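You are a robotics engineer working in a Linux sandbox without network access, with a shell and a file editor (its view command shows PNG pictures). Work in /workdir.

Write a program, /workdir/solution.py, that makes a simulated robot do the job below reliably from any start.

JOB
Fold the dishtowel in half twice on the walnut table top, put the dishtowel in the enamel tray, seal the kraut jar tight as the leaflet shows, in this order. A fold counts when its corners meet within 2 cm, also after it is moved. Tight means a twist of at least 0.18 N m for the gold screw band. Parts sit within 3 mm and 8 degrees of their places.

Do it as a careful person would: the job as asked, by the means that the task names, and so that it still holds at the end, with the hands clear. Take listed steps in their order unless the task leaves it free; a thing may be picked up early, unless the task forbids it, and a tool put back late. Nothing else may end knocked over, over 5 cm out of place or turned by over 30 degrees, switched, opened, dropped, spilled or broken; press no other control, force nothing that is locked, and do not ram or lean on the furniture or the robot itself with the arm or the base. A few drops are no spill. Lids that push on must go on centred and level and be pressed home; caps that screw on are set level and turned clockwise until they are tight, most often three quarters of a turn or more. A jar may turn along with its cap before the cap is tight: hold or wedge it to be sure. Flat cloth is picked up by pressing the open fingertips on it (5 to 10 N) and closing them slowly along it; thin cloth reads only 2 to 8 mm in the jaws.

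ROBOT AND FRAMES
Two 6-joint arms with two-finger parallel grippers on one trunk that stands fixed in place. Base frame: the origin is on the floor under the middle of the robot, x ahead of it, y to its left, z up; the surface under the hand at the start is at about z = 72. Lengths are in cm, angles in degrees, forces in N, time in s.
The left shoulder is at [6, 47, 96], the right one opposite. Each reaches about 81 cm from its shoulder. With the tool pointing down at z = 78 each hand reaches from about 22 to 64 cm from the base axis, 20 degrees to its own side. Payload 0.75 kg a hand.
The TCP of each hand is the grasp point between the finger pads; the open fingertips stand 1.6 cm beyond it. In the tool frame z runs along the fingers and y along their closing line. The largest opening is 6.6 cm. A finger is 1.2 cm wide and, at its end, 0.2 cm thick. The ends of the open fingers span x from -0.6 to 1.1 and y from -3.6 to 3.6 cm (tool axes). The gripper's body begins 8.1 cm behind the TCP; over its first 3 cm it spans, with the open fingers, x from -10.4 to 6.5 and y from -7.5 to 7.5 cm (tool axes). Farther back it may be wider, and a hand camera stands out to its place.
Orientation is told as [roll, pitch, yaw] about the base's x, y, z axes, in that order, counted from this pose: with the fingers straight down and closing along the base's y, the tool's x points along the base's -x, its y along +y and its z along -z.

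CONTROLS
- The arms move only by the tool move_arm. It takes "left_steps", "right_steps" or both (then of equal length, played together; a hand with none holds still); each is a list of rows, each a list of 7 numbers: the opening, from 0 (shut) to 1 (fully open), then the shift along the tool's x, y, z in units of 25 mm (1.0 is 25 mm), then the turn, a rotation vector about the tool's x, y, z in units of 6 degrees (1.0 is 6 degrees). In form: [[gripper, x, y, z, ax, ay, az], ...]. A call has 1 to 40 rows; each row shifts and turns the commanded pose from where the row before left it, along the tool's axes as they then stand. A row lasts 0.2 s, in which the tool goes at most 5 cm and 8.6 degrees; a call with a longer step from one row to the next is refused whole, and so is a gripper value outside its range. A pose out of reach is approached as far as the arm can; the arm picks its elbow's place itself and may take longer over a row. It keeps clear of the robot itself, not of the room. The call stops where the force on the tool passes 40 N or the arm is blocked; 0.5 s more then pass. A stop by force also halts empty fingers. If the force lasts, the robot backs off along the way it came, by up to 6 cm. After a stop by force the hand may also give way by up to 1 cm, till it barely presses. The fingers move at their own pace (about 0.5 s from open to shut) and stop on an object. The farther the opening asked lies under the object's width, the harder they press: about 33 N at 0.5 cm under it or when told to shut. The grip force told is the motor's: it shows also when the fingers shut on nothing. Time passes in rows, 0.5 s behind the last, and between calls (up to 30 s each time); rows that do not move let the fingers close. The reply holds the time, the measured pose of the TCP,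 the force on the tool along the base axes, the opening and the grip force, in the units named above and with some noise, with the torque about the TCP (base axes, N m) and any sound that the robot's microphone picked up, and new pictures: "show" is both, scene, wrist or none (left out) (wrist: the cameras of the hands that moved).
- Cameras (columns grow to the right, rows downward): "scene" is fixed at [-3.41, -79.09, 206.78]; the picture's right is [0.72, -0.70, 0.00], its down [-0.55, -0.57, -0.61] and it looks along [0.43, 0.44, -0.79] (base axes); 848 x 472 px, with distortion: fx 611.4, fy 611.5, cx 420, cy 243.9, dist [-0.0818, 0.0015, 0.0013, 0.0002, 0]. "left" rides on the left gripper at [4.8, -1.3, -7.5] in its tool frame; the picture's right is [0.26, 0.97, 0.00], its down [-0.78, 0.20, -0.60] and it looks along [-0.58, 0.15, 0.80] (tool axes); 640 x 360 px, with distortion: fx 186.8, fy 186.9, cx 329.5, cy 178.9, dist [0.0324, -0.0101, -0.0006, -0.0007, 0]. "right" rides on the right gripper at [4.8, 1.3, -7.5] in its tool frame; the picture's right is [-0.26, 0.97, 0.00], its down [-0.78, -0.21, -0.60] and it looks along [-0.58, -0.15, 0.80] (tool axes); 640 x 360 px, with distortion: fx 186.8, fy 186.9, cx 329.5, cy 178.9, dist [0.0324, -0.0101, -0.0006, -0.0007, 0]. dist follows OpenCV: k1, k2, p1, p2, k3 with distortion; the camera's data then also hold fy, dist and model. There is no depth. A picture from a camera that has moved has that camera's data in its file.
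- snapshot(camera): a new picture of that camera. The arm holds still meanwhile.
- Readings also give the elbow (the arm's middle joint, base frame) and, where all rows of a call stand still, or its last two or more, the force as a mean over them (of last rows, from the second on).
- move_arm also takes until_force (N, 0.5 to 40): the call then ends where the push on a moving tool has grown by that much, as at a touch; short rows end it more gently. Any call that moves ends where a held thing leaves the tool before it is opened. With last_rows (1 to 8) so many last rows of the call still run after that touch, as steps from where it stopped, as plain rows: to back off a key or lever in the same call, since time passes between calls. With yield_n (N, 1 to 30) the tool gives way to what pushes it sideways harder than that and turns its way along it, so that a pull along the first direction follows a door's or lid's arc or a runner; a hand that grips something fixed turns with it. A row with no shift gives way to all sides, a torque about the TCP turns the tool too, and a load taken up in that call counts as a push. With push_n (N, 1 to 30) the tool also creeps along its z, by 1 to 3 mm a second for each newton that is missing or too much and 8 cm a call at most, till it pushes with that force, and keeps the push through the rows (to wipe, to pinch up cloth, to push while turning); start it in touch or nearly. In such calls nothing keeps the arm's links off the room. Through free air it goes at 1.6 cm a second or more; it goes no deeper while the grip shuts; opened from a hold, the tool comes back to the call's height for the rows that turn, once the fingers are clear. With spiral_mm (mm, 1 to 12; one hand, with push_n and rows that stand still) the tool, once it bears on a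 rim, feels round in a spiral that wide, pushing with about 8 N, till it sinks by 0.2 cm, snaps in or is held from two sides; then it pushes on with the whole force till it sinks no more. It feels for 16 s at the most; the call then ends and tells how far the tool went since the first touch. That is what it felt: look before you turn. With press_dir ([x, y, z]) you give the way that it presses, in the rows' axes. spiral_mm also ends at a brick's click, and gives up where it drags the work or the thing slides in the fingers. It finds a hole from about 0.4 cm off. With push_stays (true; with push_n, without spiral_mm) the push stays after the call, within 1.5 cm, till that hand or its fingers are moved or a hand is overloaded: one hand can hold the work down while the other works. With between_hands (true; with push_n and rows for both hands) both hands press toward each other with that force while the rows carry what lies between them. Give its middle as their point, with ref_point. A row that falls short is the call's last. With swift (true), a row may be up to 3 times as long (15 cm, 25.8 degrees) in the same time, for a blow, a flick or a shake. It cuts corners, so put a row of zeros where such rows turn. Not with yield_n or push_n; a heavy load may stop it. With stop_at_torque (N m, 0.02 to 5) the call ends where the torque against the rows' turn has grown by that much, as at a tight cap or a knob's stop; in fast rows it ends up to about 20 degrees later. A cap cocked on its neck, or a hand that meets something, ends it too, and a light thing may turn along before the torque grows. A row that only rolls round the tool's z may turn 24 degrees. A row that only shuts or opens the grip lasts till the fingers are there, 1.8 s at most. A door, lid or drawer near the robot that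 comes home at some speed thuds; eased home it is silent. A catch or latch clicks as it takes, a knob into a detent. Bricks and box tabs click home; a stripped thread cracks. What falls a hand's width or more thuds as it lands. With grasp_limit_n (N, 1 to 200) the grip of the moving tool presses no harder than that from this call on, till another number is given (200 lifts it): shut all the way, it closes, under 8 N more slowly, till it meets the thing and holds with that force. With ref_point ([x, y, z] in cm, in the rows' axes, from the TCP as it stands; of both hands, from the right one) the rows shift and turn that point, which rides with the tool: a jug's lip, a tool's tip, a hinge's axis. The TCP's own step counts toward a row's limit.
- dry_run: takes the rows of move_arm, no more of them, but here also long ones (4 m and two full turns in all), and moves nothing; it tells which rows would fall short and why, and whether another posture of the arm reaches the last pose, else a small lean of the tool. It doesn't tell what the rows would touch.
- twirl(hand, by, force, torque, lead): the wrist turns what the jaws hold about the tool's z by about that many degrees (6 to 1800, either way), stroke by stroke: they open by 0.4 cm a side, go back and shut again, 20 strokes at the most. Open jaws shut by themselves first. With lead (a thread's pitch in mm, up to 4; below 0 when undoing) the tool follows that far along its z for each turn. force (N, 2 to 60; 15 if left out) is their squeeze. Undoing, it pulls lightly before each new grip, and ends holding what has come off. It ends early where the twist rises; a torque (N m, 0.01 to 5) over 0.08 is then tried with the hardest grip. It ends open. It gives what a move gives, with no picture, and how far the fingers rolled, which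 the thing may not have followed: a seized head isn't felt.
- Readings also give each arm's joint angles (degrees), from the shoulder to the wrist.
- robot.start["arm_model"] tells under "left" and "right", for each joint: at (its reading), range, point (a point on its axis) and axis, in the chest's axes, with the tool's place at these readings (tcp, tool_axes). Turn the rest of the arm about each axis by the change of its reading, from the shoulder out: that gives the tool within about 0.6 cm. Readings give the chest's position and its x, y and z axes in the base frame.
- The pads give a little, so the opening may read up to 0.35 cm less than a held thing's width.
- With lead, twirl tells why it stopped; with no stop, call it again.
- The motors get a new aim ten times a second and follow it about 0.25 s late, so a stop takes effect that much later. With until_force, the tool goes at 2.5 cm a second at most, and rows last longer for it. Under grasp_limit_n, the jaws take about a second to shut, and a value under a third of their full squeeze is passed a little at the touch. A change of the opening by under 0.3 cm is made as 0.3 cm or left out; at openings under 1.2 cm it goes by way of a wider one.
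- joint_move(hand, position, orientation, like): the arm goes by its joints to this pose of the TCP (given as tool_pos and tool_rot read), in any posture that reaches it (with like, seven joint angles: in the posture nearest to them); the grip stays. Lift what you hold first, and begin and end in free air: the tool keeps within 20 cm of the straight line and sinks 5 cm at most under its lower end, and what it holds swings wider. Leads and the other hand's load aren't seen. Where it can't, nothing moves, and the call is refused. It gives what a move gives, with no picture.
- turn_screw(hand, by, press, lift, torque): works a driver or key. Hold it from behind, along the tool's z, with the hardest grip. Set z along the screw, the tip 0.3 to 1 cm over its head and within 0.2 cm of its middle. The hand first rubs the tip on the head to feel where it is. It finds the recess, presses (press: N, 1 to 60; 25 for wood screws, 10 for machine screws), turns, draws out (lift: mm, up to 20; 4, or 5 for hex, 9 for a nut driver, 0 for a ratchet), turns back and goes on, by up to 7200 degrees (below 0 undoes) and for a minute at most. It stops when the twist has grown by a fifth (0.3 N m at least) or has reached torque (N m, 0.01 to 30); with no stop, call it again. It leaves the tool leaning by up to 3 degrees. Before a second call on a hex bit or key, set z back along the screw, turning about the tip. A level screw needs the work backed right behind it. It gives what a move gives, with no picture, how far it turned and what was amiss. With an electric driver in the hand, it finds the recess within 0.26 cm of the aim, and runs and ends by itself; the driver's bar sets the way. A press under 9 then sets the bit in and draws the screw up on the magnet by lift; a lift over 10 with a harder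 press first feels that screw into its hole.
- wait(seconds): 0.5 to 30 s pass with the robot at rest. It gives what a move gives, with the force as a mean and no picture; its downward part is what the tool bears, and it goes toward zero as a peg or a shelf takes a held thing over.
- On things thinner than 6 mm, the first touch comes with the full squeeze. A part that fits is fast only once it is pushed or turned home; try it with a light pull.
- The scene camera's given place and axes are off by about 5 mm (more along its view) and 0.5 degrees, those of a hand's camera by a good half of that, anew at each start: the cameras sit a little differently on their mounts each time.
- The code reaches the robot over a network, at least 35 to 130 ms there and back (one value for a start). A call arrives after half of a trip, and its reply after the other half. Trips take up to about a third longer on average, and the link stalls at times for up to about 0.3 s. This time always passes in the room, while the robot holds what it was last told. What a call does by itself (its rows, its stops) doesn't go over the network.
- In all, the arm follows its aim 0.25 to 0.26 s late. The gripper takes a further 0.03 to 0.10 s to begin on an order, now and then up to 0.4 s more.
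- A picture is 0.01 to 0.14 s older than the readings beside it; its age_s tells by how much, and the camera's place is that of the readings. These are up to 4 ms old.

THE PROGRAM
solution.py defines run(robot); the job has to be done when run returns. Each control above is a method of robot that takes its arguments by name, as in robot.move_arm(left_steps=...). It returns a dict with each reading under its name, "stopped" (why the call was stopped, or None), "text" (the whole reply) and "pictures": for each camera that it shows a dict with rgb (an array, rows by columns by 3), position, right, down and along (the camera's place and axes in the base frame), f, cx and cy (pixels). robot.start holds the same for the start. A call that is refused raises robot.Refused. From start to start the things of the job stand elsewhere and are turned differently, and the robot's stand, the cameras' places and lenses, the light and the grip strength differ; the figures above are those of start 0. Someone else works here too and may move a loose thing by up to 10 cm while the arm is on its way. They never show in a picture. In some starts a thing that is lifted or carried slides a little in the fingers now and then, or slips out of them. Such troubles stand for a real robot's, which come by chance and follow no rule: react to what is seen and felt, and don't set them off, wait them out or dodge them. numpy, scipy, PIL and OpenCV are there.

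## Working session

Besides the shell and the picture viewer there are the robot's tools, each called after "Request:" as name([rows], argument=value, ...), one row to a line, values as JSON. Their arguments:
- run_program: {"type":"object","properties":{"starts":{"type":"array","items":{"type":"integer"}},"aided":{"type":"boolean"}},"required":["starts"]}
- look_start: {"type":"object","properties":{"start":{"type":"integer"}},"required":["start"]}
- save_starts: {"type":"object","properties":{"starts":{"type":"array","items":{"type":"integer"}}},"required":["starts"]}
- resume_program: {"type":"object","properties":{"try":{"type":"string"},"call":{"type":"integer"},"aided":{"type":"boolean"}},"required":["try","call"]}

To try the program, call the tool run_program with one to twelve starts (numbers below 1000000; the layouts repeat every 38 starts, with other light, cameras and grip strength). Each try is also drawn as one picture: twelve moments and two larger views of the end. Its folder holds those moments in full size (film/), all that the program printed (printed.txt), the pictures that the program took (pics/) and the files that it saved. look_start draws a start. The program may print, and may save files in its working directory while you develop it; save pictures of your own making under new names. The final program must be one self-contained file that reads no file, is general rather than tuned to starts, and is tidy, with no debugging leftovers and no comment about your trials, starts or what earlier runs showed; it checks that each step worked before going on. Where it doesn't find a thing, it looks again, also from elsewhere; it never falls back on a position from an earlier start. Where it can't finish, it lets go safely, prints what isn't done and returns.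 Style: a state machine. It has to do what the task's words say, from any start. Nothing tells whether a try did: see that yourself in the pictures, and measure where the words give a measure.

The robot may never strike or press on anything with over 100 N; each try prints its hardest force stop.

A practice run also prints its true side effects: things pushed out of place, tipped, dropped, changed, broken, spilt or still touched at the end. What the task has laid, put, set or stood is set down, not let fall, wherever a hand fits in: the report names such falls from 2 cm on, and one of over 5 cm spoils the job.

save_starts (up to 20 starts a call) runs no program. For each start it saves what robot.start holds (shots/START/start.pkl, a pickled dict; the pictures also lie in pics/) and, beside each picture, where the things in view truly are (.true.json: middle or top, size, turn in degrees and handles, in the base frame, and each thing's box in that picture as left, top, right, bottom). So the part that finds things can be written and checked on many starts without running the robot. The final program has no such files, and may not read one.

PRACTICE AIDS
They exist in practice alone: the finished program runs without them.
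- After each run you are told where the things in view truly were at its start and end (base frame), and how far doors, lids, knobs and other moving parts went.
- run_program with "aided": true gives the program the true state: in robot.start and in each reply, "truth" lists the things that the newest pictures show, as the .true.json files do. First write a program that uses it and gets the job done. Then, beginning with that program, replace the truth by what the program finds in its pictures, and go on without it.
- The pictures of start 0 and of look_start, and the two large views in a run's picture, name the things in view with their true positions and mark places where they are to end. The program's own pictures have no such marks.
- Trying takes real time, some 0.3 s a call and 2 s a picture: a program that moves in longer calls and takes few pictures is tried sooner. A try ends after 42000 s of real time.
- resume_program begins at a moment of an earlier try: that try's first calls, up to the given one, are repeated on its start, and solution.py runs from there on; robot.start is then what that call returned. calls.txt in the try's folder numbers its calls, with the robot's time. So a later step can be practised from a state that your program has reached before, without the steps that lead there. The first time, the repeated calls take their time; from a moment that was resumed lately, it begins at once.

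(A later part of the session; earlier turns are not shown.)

```bash
cd /workdir; ls; wc -l src/*; cat src/h_towel.py
```

```text
bak_036
bak_045
bak_046
bak_051
dev
mk.sh
mkfinal.sh
ov.py
ov.txt
ov2.py
pics
runs
shots
solution.py
src
start0
v
   314 src/a_base.py
   268 src/b_view.py
   111 src/c_rig.py
   213 src/d_body.py
   160 src/e_scene.py
   309 src/f_hand.py
   318 src/g_seal.py
   592 src/h_towel.py
   264 src/i_job.py
  2549 total


# ---------------------------------------------------------------- the towel

LENGTH, WIDTH = 40.2, 29.8      # of the open towel
BREADTH = 14.5                  # of the strip that the first fold makes
PINCH = 5.0                     # from the ends of the first crease to the hands that hold it
TUCK = 5.3                      # how much cloth they gather there
DEPTH = 2.4                     # how far a finger reaches under an edge
INSET = 3.9                     # from the corners to where the strip's end is held
OVERHANG = 3.1                  # of those corners beyond the fingers
HEM = WIDTH / 2 - 4             # from the open towel's middle line to where it is pulled by
SCOOP = 2.8                     # how far a finger reaches under the second crease
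TRAIL = 33.5                    # from the hand that drags the strip to its other end
PERK = 10                       # how far the left hand tips the first crease up while it hangs
SLIDE_ROLL, LAND_ROLL, SCOOP_ROLL, CLASP_ROLL = 46, 35, 42, 56      # how far the right hand is rolled over

# The way of the finger under the strip: distance from the open edge, depth under the end, and swing of the hand.
ROUND_THE_CORNER = ((12.1, 2.2, 5), (11.7, 2, 30), (11.1, 1.8, 55), (10.3, 1.8, 75), (9.3, 1.8, 87))
# The way of the hand that leaves the packet in the tray: place along the packet, height, roll and opening.
OUT_OF_THE_TRAY = ((-0.8, 1.8, 12, 1.5), (-0.8, 1.8, 12, 3.5), (-2.1, 3.5, 25, 3.5), (-3.8, 5, 25, 3.5), (-3.8, 9, 10, JAWS))


def level(v):
    return np.asarray(v, float) * (1, 1, 0)


def above(point, height):
    return at_height(point, TABLE + height)


def tip_way(point, heading, roll=0.0, tilt=0.0, opening=0.0):
    """The pose, and the opening, at which the lower fingertip is at a point."""
    axes = tool_axes(heading, 0, roll) @ turn(-Y * tilt)
    tip = axes @ (0, -np.sign(roll) * opening / 2, FINGER) - UP * max(0.6 * axes[2, 0], -1.1 * axes[2, 0])
    return point - tip, axes, opening


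def lower_tip(arm):
    """Where the lower fingertip of a hand is that is rolled over to its left."""
    position, axes = arm.pose
    return position + axes @ (0, -arm.width / 2, FINGER)


def eased(arm, way):
    """A pose turned about its fingertips as little as brings it within reach."""
    tip = way[0] + FINGER * way[1][:, 2]
    for lean in range(0, 31, 3):
        axes = turn(np.cross(unit(level(tip - arm.shoulder)), UP) * lean) @ way[1]
        if arm.stretch(tip - FINGER * axes[:, 2], axes) > 3.2:
            break
    return tip - FINGER * axes[:, 2], axes, *way[2:]


def pressing(way, force):
    return *way, -UP * force


def edge_points(views, start, end, reach, height, count=30):
    """Points of the towel's outline near a stretch that has the towel on its left."""
    steps = np.arange(-reach - 0.6, reach + 0.6, 0.1)
    points = np.linspace(above(start, height), above(end, height), count)[:, None] + steps[:, None] * unit(np.cross(end - start, UP))
    towel, seen = from_above(views, points, "towel")
    signs = (2 * towel - 1) * (seen > 0.02)
    last = np.clip(np.cumsum(signs, 1).argmax(1), 5, len(steps) - 7)
    around = np.take_along_axis(signs, last[:, None] + np.arange(-5, 7), 1)
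    return level(points[np.arange(len(points)), last][(around[:, :6].mean(1) > 0.4) & (around[:, 6:].mean(1) < -0.4)])


def towel_edge(views, start, end, reach=3.0, height=0.2, count=30):
    """Point and direction of the straight line that most of those points lie on."""
    points = edge_points(views, start, end, reach, height, count)
    if len(points) < 7:
        raise Trouble("an edge of the towel is not where it should be")
    a, b = points[np.array(np.triu_indices(len(points), 3))]
    misses = np.abs(np.sum((points - a[:, None]) * unit(np.cross(b - a, UP))[:, None], -1))
    points = points[misses[np.minimum(misses, 0.4).sum(1).argmin()] < 0.4]
    along = np.linalg.svd(points - points.mean(0))[2][0]
    return points.mean(0), unit(along) * np.sign(along @ (end - start))


def crossing(first, second):
    return first[0] + first[1] * np.cross(second[0] - first[0], second[1])[2] / np.cross(first[1], second[1])[2]


class Patch:
    """A rectangle on the table. Its length runs along its heading; the towel's open edge is on its left."""

    def __init__(self, middle, heading, length, breadth):
        self.middle, self.heading, self.length, self.breadth = level(middle), heading, length, breadth
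        self.along, self.across = toward(heading), toward(heading + 90)

    def at(self, along, across=0.0):
        return self.middle + along * self.along + across * self.across

    def corners(self):
        return [self.at(a * self.length / 2, b * self.breadth / 2) for a, b in ((-1, -1), (1, -1), (1, 1), (-1, 1))]

    def points(self):
        spread = grid((-0.5, -0.5), (0.51, 0.51), 1 / 12, 0).reshape(-1, 3) * (self.length, self.breadth, 0)
        return above(self.middle, 0.7) + spread @ turn(UP * self.heading).T

    def sides(self, trim=0.08):
        corners = self.corners()
        return [(a + trim * (b - a), b + trim * (a - b)) for a, b in zip(corners, np.roll(corners, -1, 0))]

    def fitted(self, views, heights):
        """The rectangle nearest to the towel's outline, whose sides lie at these heights."""
        edges = [towel_edge(views, *side, 3, height) for side, height in zip(self.sides(), heights)]
        a, b, c, d = (crossing(edges[k - 1], edges[k]) for k in range(4))
        along = unit(b - a + c - d)
        return Patch((a + b + c + d) / 4, bearing(along), norm(b - a + c - d) / 2, np.cross(along, d - a + c - b)[2] / 2)

    def placed(self, views):
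        """The same rectangle, shifted and turned onto the towel's outline."""
        patch, sides = self, [edge_points(views, *side, 3, 0.2) for side in self.sides()]
        points, side = np.vstack(sides), np.repeat(range(4), [len(side) for side in sides])
        lengthwise, sign = side % 2 == 0, np.array([-1, 1, 1, -1])[side]
        for scale in (3, 2, 1, 0.6, 0.4, 0.4):
            along, across = (points - patch.middle) @ patch.along, (points - patch.middle) @ patch.across
            misses = np.where(lengthwise, across - sign * self.breadth / 2, along - sign * self.length / 2)
            rows = np.c_[~lengthwise, lengthwise, lengthwise * np.radians(along)]
            weighted = rows.T / (1 + (misses / scale) ** 2)
            change = np.linalg.solve(weighted @ rows + 0.01 * np.eye(3), weighted @ misses)
            patch = Patch(patch.at(*change[:2]), patch.heading + change[2], self.length, self.breadth)
        if np.bincount(side[np.abs(misses) < 0.8], minlength=4).min() < 5:
            raise Trouble("the towel is not where it was")
        return patch


class Folder:
    """Folds the towel twice and lays it in the tray.

    Both hands pinch up the towel's middle line and lay the doubled sheet down as a strip. The right
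    hand slides a finger round to the strip's end and turns that end over onto the other. It then
    takes the packet by the second crease and draws it over the tray's rim.
    """

    def __init__(self, handler):
        self.handler, self.rig, self.scene = handler, handler.rig, handler.scene
        self.left, self.right = self.rig.arms
        self.patch = None                           # the towel, strip or packet, as it lies
        self.near = self.strip = self.laid = None   # where the towel, the strip and the packet are to lie
        self.tipped = {}                            # the tilts of the hands on the first crease
        self.inset = INSET

    def clearance(self, patch, overhang=1.5):
        """How far a patch is from the nearest thing, or from hanging over the table's edge."""
        points = patch.points()
        self.scene.forget_hand()
        return min(self.scene.gaps(points).min(), points[:, 0].min() - self.scene.near_edge + overhang)

    def fits(self, arm, way):
        return arm.stretch(*way[:2]) > 3 and self.scene.room(way[:2], way[2]) >= 0 and arm.reaches(*way[:2])

    def rolled_way(self, point, heading, roll, opening=0.0):
        """As tip_way for the right hand, with as much of the roll as its reach and the tray allow."""
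        ways = [tip_way(point, heading, roll * share, 0, opening) for share in np.linspace(1, 0.05, 20)]
        body = hand_points(round(opening, 1))[0]
        body = body[body[:, 2] < -1]
        for way in ways:
            if self.right.stretch(*way[:2]) > 4.2 and self.scene.boxes["tray"].distance(body @ way[1].T + way[0]).min() > 0.4:
                return way
        return eased(self.right, ways[-1])

    def least_tilt(self, arm, point, heading, opening):
        """How far a hand has to be tipped, for reach and room, with both fingertips at a point; or None."""
        for tilt in (*range(0, 44, 3), -4, -8):
            way = tip_way(above(point, 0.3), heading, 0, tilt, opening)
            if arm.stretch(*way[:2]) > 3.6 and self.fits(arm, way):
                return tilt
        return None

    def look_down(self, arm, spot, distance=24, steep=10, heading=None):
        return self.handler.look_at(arm, above(spot, 0), distance, steep, bearing(spot - arm.shoulder) if heading is None else heading)

    def find(self, views):
        middle, axes, contrast = find_rectangle(views, "towel", (WIDTH, LENGTH), TABLE, ((14, -50), (82, 45)))
        if contrast < 0.5:
            raise Trouble("the towel is not to be seen lying open")
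        self.patch = Patch(middle, bearing(axes[:, 1]), LENGTH, WIDTH).placed(views).placed(views)

    def leans_on(self, body, views):
        """Whether the towel is drawn back from a body that stands within its outline, so that it rests against it."""
        towel, points = self.patch, grid(body.middle - 3.5, body.middle + 3.5, 0.25, TABLE + 0.1).reshape(-1, 3)
        within = np.abs((points - towel.middle) @ np.c_[towel.along, towel.across]) < (LENGTH / 2 - 0.8, WIDTH / 2 - 0.8)
        points, bare = points[within.all(1) & (body.distance(points) > 0.5)], 0
        for view in views * bool(len(points)):
            likeness, seen = from_above([view], points, "towel")
            hidden = body.hides(points, view.eye) | body.moved(UP * 0.4).hides(points, view.eye)
            bare += np.count_nonzero((likeness < 0.15) & (seen > 0.02) & ~hidden)
        return bare > 15

    # Planning the folds

    def holds(self, patch, offset=0.0):
        """For each hand its point on a line along the patch, and its heading."""
        return {arm: (patch.at(side * (LENGTH / 2 - PINCH), offset), patch.heading - 90 - 90 * side)
                for arm, side in ((self.left, 1), (self.right, -1))}

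    def tilts(self, patch, offset=0.0, opening=TUCK):
        """How each hand has to be tipped to stand on a line along the patch; or None."""
        self.scene.forget_hand()
        tilts = {arm: self.least_tilt(arm, *hold, opening) for arm, hold in self.holds(patch, offset).items()}
        return None if None in tilts.values() else tilts

    def pinch_place(self):
        """Where the towel is best pulled to, for both hands to stand upright on its middle line; or None."""
        start, options = self.patch, []
        for back, aside in itertools.product(range(0, 15, 2), range(-6, 7, 2)):
            goal, way = (Patch(start.middle + share * np.array([-back, aside, 0]), start.heading, LENGTH, WIDTH) for share in (1, 0.5))
            if abs(aside) <= back and (not back or (self.clearance(goal, 3) > 0.3 and self.clearance(way, 3) > 0)):
                if (tilts := self.tilts(goal)) and (not back or (self.tilts(start, HEM, 3) and self.tilts(goal, HEM, 3))):
                    options.append((max(map(abs, tilts.values())) + 3 * bool(back) + 0.2 * (back + abs(aside)), goal))
                    if options[0][0] == 0:
                        break
        return min(options, key=lambda option: option[0], default=(0, None))[1]

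    def landing_roll(self, end, heading):
        """How far the right hand can roll over where it lays one end of the strip on the other."""
        ways = {roll: tip_way(above(end - DEPTH * toward(heading), 1.0), heading - 90, -roll) for roll in range(LAND_ROLL, -50, -3)}
        return next((roll for roll, way in ways.items() if self.right.stretch(*way[:2]) > 4.2), -60)

    def second_place(self, strip):
        """Cost and place for the strip's left end during the second fold: near the right hand, off the tray."""
        options = []
        for drag in range(2, 26, 2):
            end = strip.at(LENGTH / 2 - drag)
            gap = self.scene.boxes["tray"].distance(Patch(end - 20 * strip.along, strip.heading, 1, BREADTH).points()).min()
            if gap < 1:
                break
            options.append((LAND_ROLL - self.landing_roll(end, strip.heading) + 6 * (gap < 6) + 0.1 * drag, end))
        return min(options, key=lambda option: option[0], default=(99, None))

    def strip_place(self, towel):
        """Where the first fold is best laid; or None."""
        options = []
        for x, y, heading in itertools.product(np.arange(31, 50, 1.5), np.arange(-7, 7.1, 1), (82, 90, 98)):
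            strip = Patch((x, towel.middle[1] + y, 0), heading, LENGTH + 1.4, BREADTH + 1)
            if (gap := self.clearance(strip)) > 0.4:
                cost = 8 * max(2.5 - gap, 0) + 0.4 * abs(x - 35.5) + 0.5 * abs(y) + 0.2 * abs(heading - 90)
                options.append((cost + self.second_place(strip)[0], Patch(strip.middle, heading, LENGTH, BREADTH)))
        for _, strip in sorted(options, key=lambda option: option[0]):
            ends = [tip_way(above(strip.at(1.8 - LENGTH / 2, BREADTH / 2 - inset), 0.4), strip.heading - 90, 33, 0, opening)
                    for inset, opening in ((INSET, 0), (INSET, JAWS), (BREADTH - 5, JAWS))]
            if all(self.fits(self.right, way) for way in ends):
                return strip
        return None

    def plan(self):
        """Choose the places for the first fold. Returns whether there is room for it."""
        self.near = self.pinch_place()
        self.strip = self.near and self.strip_place(self.near)
        if self.strip: log('plan', (self.near.middle - self.patch.middle)[:2], list(self.tilts(self.near).values()), self.strip.middle[:2], self.strip.heading, round(self.clearance(self.strip), 1), round(self.second_place(self.strip)[0])) #DEV
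        return bool(self.strip)

    # The first fold

    def stroke(self, arm, goal, offset):
        """Poses over and on the towel at which a hand begins and ends a slide, with the least tilt."""
        side, options = np.sign(arm.shoulder[1]), []
        self.scene.forget_hand()
        for inset, swung in itertools.product((PINCH, PINCH + 4), (90, 45)):
< truncated lines 293-393 >
....right.goal[0] + FINGER * self.right.goal[1][:, 2]
        start = Patch(tip + (LENGTH / 2 - PINCH) * self.patch.along, self.patch.heading, 0, 0)
        strip, hang = self.strip, WIDTH / 2 - 2
        way, turning = strip.at(0, BREADTH / 2 + 3.6) - start.middle, strip.heading - start.heading
        self.move_both([self.crease_ways(start.middle, start.heading, height) for height in (4, hang / 2, hang + 2)], speed=9)
        self.move_both([self.crease_ways(start.middle + way * share, start.heading + turning * share, hang + height, -10 * share)
                        for share, height in ((0.2, 4), (0.7, 4), (1, 2))], speed=10, still=3)
        laying = (-3.6, hang + 1.2, -10), (-0.6, hang - 1.8, -10), (3.4, hang - 4.5, 0), (11.3, 3, 0), (13.3, 0.8, 0)
        self.move_both([self.crease_ways(strip.at(0, BREADTH / 2 - inset), strip.heading, height, roll) for inset, height, roll in laying],
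                       speed=8)
        self.patch = strip
        note(self, 'laid') #DEV
        breadths = self.to_edge([self.rig.look(arm) for arm in self.rig.arms], strip.sides()[2])
        log('breadths', breadths) #DEV
        if np.abs(breadths - 13).max() > 2.5:
            raise Trouble("the doubled towel does not lie straight")

    # The second fold

    def under_way(self, inset, depth, swung, opening=JAWS, height=0.4):
        """The right hand with a finger under the strip, this far from its open edge and from its right end."""
        point = self.patch.at(depth - LENGTH / 2, BREADTH / 2 - inset)
        return self.rolled_way(above(point, height), self.patch.heading - swung, SLIDE_ROLL, opening)

    def corner(self):
        """How far the strip's corner is from the lower fingertip, along the strip and across it."""
        view, offsets = self.rig.look(self.right), grid((-6, 0), (6, 10), 0.1, 0)
        towel, seen = from_above([view], above(lower_tip(self.right), 1.5) + offsets @ turn(UP * self.patch.heading).T, "towel")
        cloth = offsets[ndimage.binary_opening((towel > 0.5) & (seen > 0.02), iterations=3)]
        log('corner', len(cloth) and cloth[np.argmax(cloth @ (-0.8, 1, 0))][:2]); note_tip(self) #DEV
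        return cloth[np.argmax(cloth @ (-0.8, 1, 0)), :2] if len(cloth) > 400 else (6, 10)

    def get_under(self):
        """Open the right hand on the first crease so that one finger stays under it."""
        self.rig.move({self.right: [self.under_way(13.3, PINCH - 0.35, 0, 0)]}, speed=8, free=False)
        self.rig.move({self.right: [self.under_way(13.3, PINCH - 0.35, 0)]}, speed=3, free=False, still=2, may_stop=True)
        log('roll', round(angle(self.right.goal[1][:, 2], -UP))) #DEV

    def get_under_again(self):
        """Look where the strip has got to, and slide a finger under its crease."""
        views = [self.look_down(self.right, self.patch.at(-8), 28)]
        strip = self.outline(views, LENGTH + 1).placed(views)
        self.patch = Patch(strip.at(-0.5, 0.3), strip.heading, LENGTH, BREADTH)
        note(self, 'raised') #DEV
        self.handler.travel(self.right, self.under_way(17, PINCH, 0, height=3)[:2], JAWS)
        self.rig.move({self.right: [self.under_way(inset, PINCH, 0, height=0.3) for inset in (17, 13)]}, speed=4, free=False, may_stop=True)

    def slide_to_corner(self):
        """Work the finger that is under the crease round to the strip's end, and on until both layers lie well on it.

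        Returns the finger's inset and depth, and the corner's place.
        """
        rig, arm, inset, depth = self.rig, self.right, INSET, DEPTH
        rig.move({arm: [self.under_way(*ROUND_THE_CORNER[0])]}, speed=5, free=False)
        rig.move({arm: [self.under_way(*step) for step in ROUND_THE_CORNER[1:]]}, speed=7, free=False)
        rig.move({arm: [self.under_way(inset + 1, 1.8, 90), self.under_way(inset, depth, 90)]}, speed=5, free=False, still=1)
        for attempt in range(4):
            along, across = self.corner()
            along += 5 * (START in FORCE and not hasattr(self, 'forced')); self.forced = 1 #DEV
            if along > 0.6:
                rig.move({arm: [self.under_way(inset, -1.5, 90)]}, speed=4, free=False, may_stop=True)
                raise Trouble("the strip's end has been dragged away")
            if attempt == 3 or (along < -1.05 and across < OVERHANG + 0.7):
                return inset, depth, lower_tip(arm) + self.patch.across * (across - 0.2)
            inset, depth, before = max(inset - across + OVERHANG, 0), depth + max(along + 1.6, 0), depth
            rig.move({arm: [self.under_way(inset + ZIG, (before + depth) / 2, 90)] * bool(ZIG) + [self.under_way(inset, depth, 90)]}, speed=4, free=False, still=1)

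    def take_end(self):
        rig, left, right = self.rig, self.left, self.right
        inset, depth, corner = self.slide_to_corner()
        note(self, 'slid') #DEV
        rig.move({right: [self.under_way(inset, depth, 90, JAWS * share) for share in (0.66, 0.33, 0)]},
                 speed=3, free=False, still=3, may_stop=True)
        if rig.stopped:
            rig.grip([right], 0, 0)
        if right.width < 0.15:
            raise Trouble("the strip's end is not in the fingers")
        self.inset = (corner - lower_tip(right)) @ self.patch.across
        rig.grip([left], 1.5, 3)
        rig.move({left: [raised(left.goal, 1.5), eased(left, raised(left.goal, 4)), eased(left, (*raised(left.goal, 8), JAWS))]}, speed=10)
        note(self, 'gripped'); note_tip(self) #DEV

    def left_end(self, end):
        """The corner at the strip's left end, as the left hand's camera finds it near a point."""
        along, across = self.patch.along, self.patch.across
        corner = end + across * BREADTH / 2
        for distance, steep in ((22, 30), (28, 15)):
            views = [self.look_down(self.left, end - 2 * along + 3 * across, distance, steep, -70)]
            with contextlib.suppress(Trouble):
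                return crossing(towel_edge(views, corner - 1.5 * along, corner - 13 * along, 4),
                                towel_edge(views, corner - 12 * across, corner - 1.5 * across, 5))
        raise Trouble("the strip's left end is not to be seen")

    def turn_over(self):
        """Drag the strip toward the right hand, then lay the held end on the other."""
        rig, arm, strip = self.rig, self.right, self.patch
        start, end = level(arm.goal[0] + FINGER * arm.goal[1][:, 2]), self.second_place(strip)[1]
        far = start + strip.along * ((end - start) @ strip.along - TRAIL)
        rig.move({arm: [tip_way(above(point, height), strip.heading - 90, roll) for point, height, roll
                        in ((start + 2 * strip.along, 6, 30), ((start + far) / 2 + 2 * strip.along, 12, 28), (far, 15, 25))]}, speed=10)
        corner = self.left_end(end)
        note(self, 'dragged'); true_left(self, corner, strip.heading) #DEV
        self.handler.park(self.left)
        target = corner - (DEPTH - 0.2) * strip.along - (self.inset + 0.4) * strip.across
        heading = bearing(target - far)
        along, flap = toward(heading), LENGTH / 2 - DEPTH - 1
        log('landing', target, heading, self.landing_roll(target + DEPTH * along, heading)) #DEV

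        def way(share):
            point = above(target - along * flap * (1 - share), 1.0 + (flap - 0.6) * (1 - share ** 1.2) ** (1 / 1.2))
            return self.rolled_way(point, heading - 90, -min(LAND_ROLL, 75 * share))

        upright = tip_way(above(target - along * (flap + 7), flap + 0.8), heading - 90, 15)
        rig.move({arm: [upright] + [way(share) for share in (0, 0.15, 0.3, 0.45)]}, speed=9)
        note(self, 'swung') #DEV
        rig.move({arm: [way(share) for share in (0.6, 0.75, 0.87, 0.95, 1)]}, speed=7, free=False, still=1, may_stop=True)
        note(self, 'landed', rig.look(arm)) #DEV
        if arm.width < 0.1:
            raise Trouble("the strip's end has slipped out")
        leaving = (0, 1, 1, 1.2), (0, 1, 1, 2.5), (DEPTH + 0.7, 1.2, 1, 2.5), (DEPTH + 1, 7, 0.5, JAWS)
        rig.move({arm: [self.rolled_way(above(target + along * out, height), heading - 90, -LAND_ROLL * share, opening)
                        for out, height, share, opening in leaving]}, speed=5, free=False)
        self.patch = Patch(corner - 10 * along - toward(heading + 90) * BREADTH / 2, heading, LENGTH / 2, BREADTH)

    def outline(self, views, length):
        """The likeliest place of the folded towel, near where it was."""
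        was = self.patch
        middle, axes, _ = find_rectangle(views, "towel", (length, BREADTH), TABLE + 0.6, (was.middle - 30, was.middle + 30))
        return Patch(middle, was.heading + wrap(bearing(axes[:, 0]) - was.heading, 180), length, BREADTH)

    def find_packet(self, floor=0.0):
        """Measure the packet, near where it should be."""
        packet, views = self.patch, []
        for distance, spin in ((22, 0), (28, 45)):
            views.append(self.look_down(self.right, packet.at(-3, 2), distance, 10, bearing(packet.middle - self.right.shoulder) + spin))
            note(self, 'packet') #DEV
            with contextlib.suppress(Trouble):
                self.patch = (self.outline(views, LENGTH / 2) if spin else packet).fitted(views, np.add((1, 0.3, 0.3, 1.2), floor))
                note(self, 'fitted') #DEV
                return self.patch
        raise Trouble("the folded towel is not to be seen")

    # Into the tray

    def scoop_way(self, packet, depth, height=0.3, opening=6.0, roll=SCOOP_ROLL):
        """The right hand with a finger this far under the second crease."""
        return self.rolled_way(above(packet.at(depth - packet.length / 2), height), packet.heading - 90, roll, opening)

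    def shove_tilt(self, packet):
        return self.least_tilt(self.right, packet.at(-2), packet.heading - 90, 5.0)

    def tray_way(self, along, height, roll, opening=0.0, skew=0.0):
        """The right hand on the line of the packet's place in the tray, counted from where it lays the crease."""
        point = self.laid.at(SCOOP - self.laid.length / 2 + along)
        return self.rolled_way(above(point, height), self.laid.heading + skew - 90, roll, opening)

    def plan_entry(self):
        """A place beside the tray from which the packet can be drawn in, and its place in the tray."""
        tray, packet, options = self.scene.boxes["tray"], self.patch, []
        side, trail = bearing(tray.axes[:, 1] * np.sign(tray.axes[1, 1])), packet.length / 2 - SCOOP
        self.scene.forget_hand()
        for (swung, aside), skew in itertools.product(((0, 0), (0, 1.5), (0, 3), (70, 0), (80, 0), (90, 0)), range(0, 51, 10)):
            middle = tray.middle + aside * toward(side + 90) + 2 * bool(swung) * toward(side + swung)
            laid = Patch(middle, side + swung, packet.length, BREADTH)
            heading = laid.heading + skew * np.sign(90 - laid.heading)
            for away in range(26, 38):
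                stage = Patch(laid.at(away - trail) + trail * toward(heading), heading, packet.length, packet.breadth)
                start = tip_way(above(stage.at(-2.8 - stage.length / 2), 0.3), heading - 90, SCOOP_ROLL - 6, 0, 6.0)
                if (gap := self.clearance(stage, 2)) > 0.5 and self.scene.room(start[:2], 6.0) >= 0:
                    cost = norm(stage.middle - packet.middle) + 0.2 * abs(heading - packet.heading) + 0.6 * skew
                    options.append((cost + 3 * max(3 - gap, 0) + (aside - 1.5) ** 2 / 2, stage, laid))
                    break
        for least_roll, (_, stage, laid) in itertools.product((33, 0), sorted(options, key=lambda option: option[0])):
            way = self.scoop_way(stage, SCOOP)
            if angle(way[1][:, 1], -UP) > 90 + least_roll and self.fits(self.right, way) and self.shove_tilt(stage) in range(-8, 30):
                return stage, laid
        raise Trouble("there is no room for the packet beside the tray")

    def shove(self, goal):
        """Press on the packet and slide it to another place."""
        rig, arm, packet = self.rig, self.right, self.patch
        tilt = max(self.shove_tilt(patch) or 0 for patch in (packet, goal))
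        first, last = ([eased(arm, tip_way(above(patch.at(-2), height), patch.heading - 90, 0, tilt, 5.0)) for height in (7, 0.5)]
                       for patch in (packet, goal))
        log('shove', (goal.middle - packet.middle)[:2].round(), round(goal.heading - packet.heading), tilt) #DEV
        self.handler.travel(arm, first[0][:2], 5.0)
        rig.move({arm: [first[1], pressing(first[1], 7), pressing(last[1], 7), last[1], last[0]]}, speed=6, free=False)
        self.patch = goal

    def bring_beside_tray(self):
        stage, self.laid = self.plan_entry()
        for _ in range(3):
            if norm(stage.middle - self.patch.middle) + 0.2 * abs(stage.heading - self.patch.heading) < 2:
                break
            self.shove(stage)
            self.find_packet()

    def scoop(self):
        rig, arm, packet = self.rig, self.right, self.patch
        self.handler.travel(arm, self.scoop_way(packet, -1.8, 3)[:2], 6.0)
        rig.move({arm: [self.scoop_way(packet, -1.8)]}, speed=4, still=1)
        rig.settle([arm], 0.1, 3)
        rig.move({arm: [self.scoop_way(packet, SCOOP - 0.8)]}, speed=4, free=False, still=1, may_stop=True)
        clasping = [self.scoop_way(packet, SCOOP - min(opening / 3, 0.8), 1.7, opening, CLASP_ROLL) for opening in (4.8, 3.6, 2.4, 1.2, 0)]
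        rig.move({arm: clasping}, speed=2, free=False, still=3, may_stop=True)
        if rig.stopped:
            rig.grip([arm], 0, 0)
        note(self, 'taken', rig.look(arm)) #DEV
        if arm.width < 0.2:
            raise Trouble("the packet is not in the fingers")

    def drag_in(self):
        """Draw the packet by its crease over the tray's rim until its corners are down, and let go."""
        rig, arm, packet, laid = self.rig, self.right, self.patch, self.laid
        away, skew = (packet.at(-packet.length / 2) - laid.at(-laid.length / 2)) @ laid.along, packet.heading - laid.heading
        log('tray', round(laid.heading), round(away), round(skew), round(angle(arm.goal[1][:, 2], -UP))) #DEV
        rig.move({arm: [self.scoop_way(packet, SCOOP, 3, 0)]
                  + [self.tray_way(along, 6, 35, 0, skew * np.exp((along - away) / 10)) for along in np.linspace(away - 2, 8.4, 4)]},
                 speed=6, free=False)
        note(self, 'hanging') #DEV
        rig.move({arm: [self.tray_way(*step) for step in ((0, 4.5, 30), (-3, 4.2, 25))]}, speed=6, free=False)
        note(self, 'over') #DEV
        rig.move({arm: [self.tray_way(*step) for step in ((-1.5, 3, 18), (-0.8, 1.8, 12))]}, speed=5, free=False, still=1)
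        self.patch = laid
        rig.move({arm: [self.tray_way(*step) for step in OUT_OF_THE_TRAY]}, speed=6, free=False)

    def in_tray(self):
        tray = self.scene.boxes["tray"]
        return bool(np.all(np.abs((self.patch.points() - tray.middle) @ tray.axes)[:, :2] < tray.half[:2] + 2.5))
```

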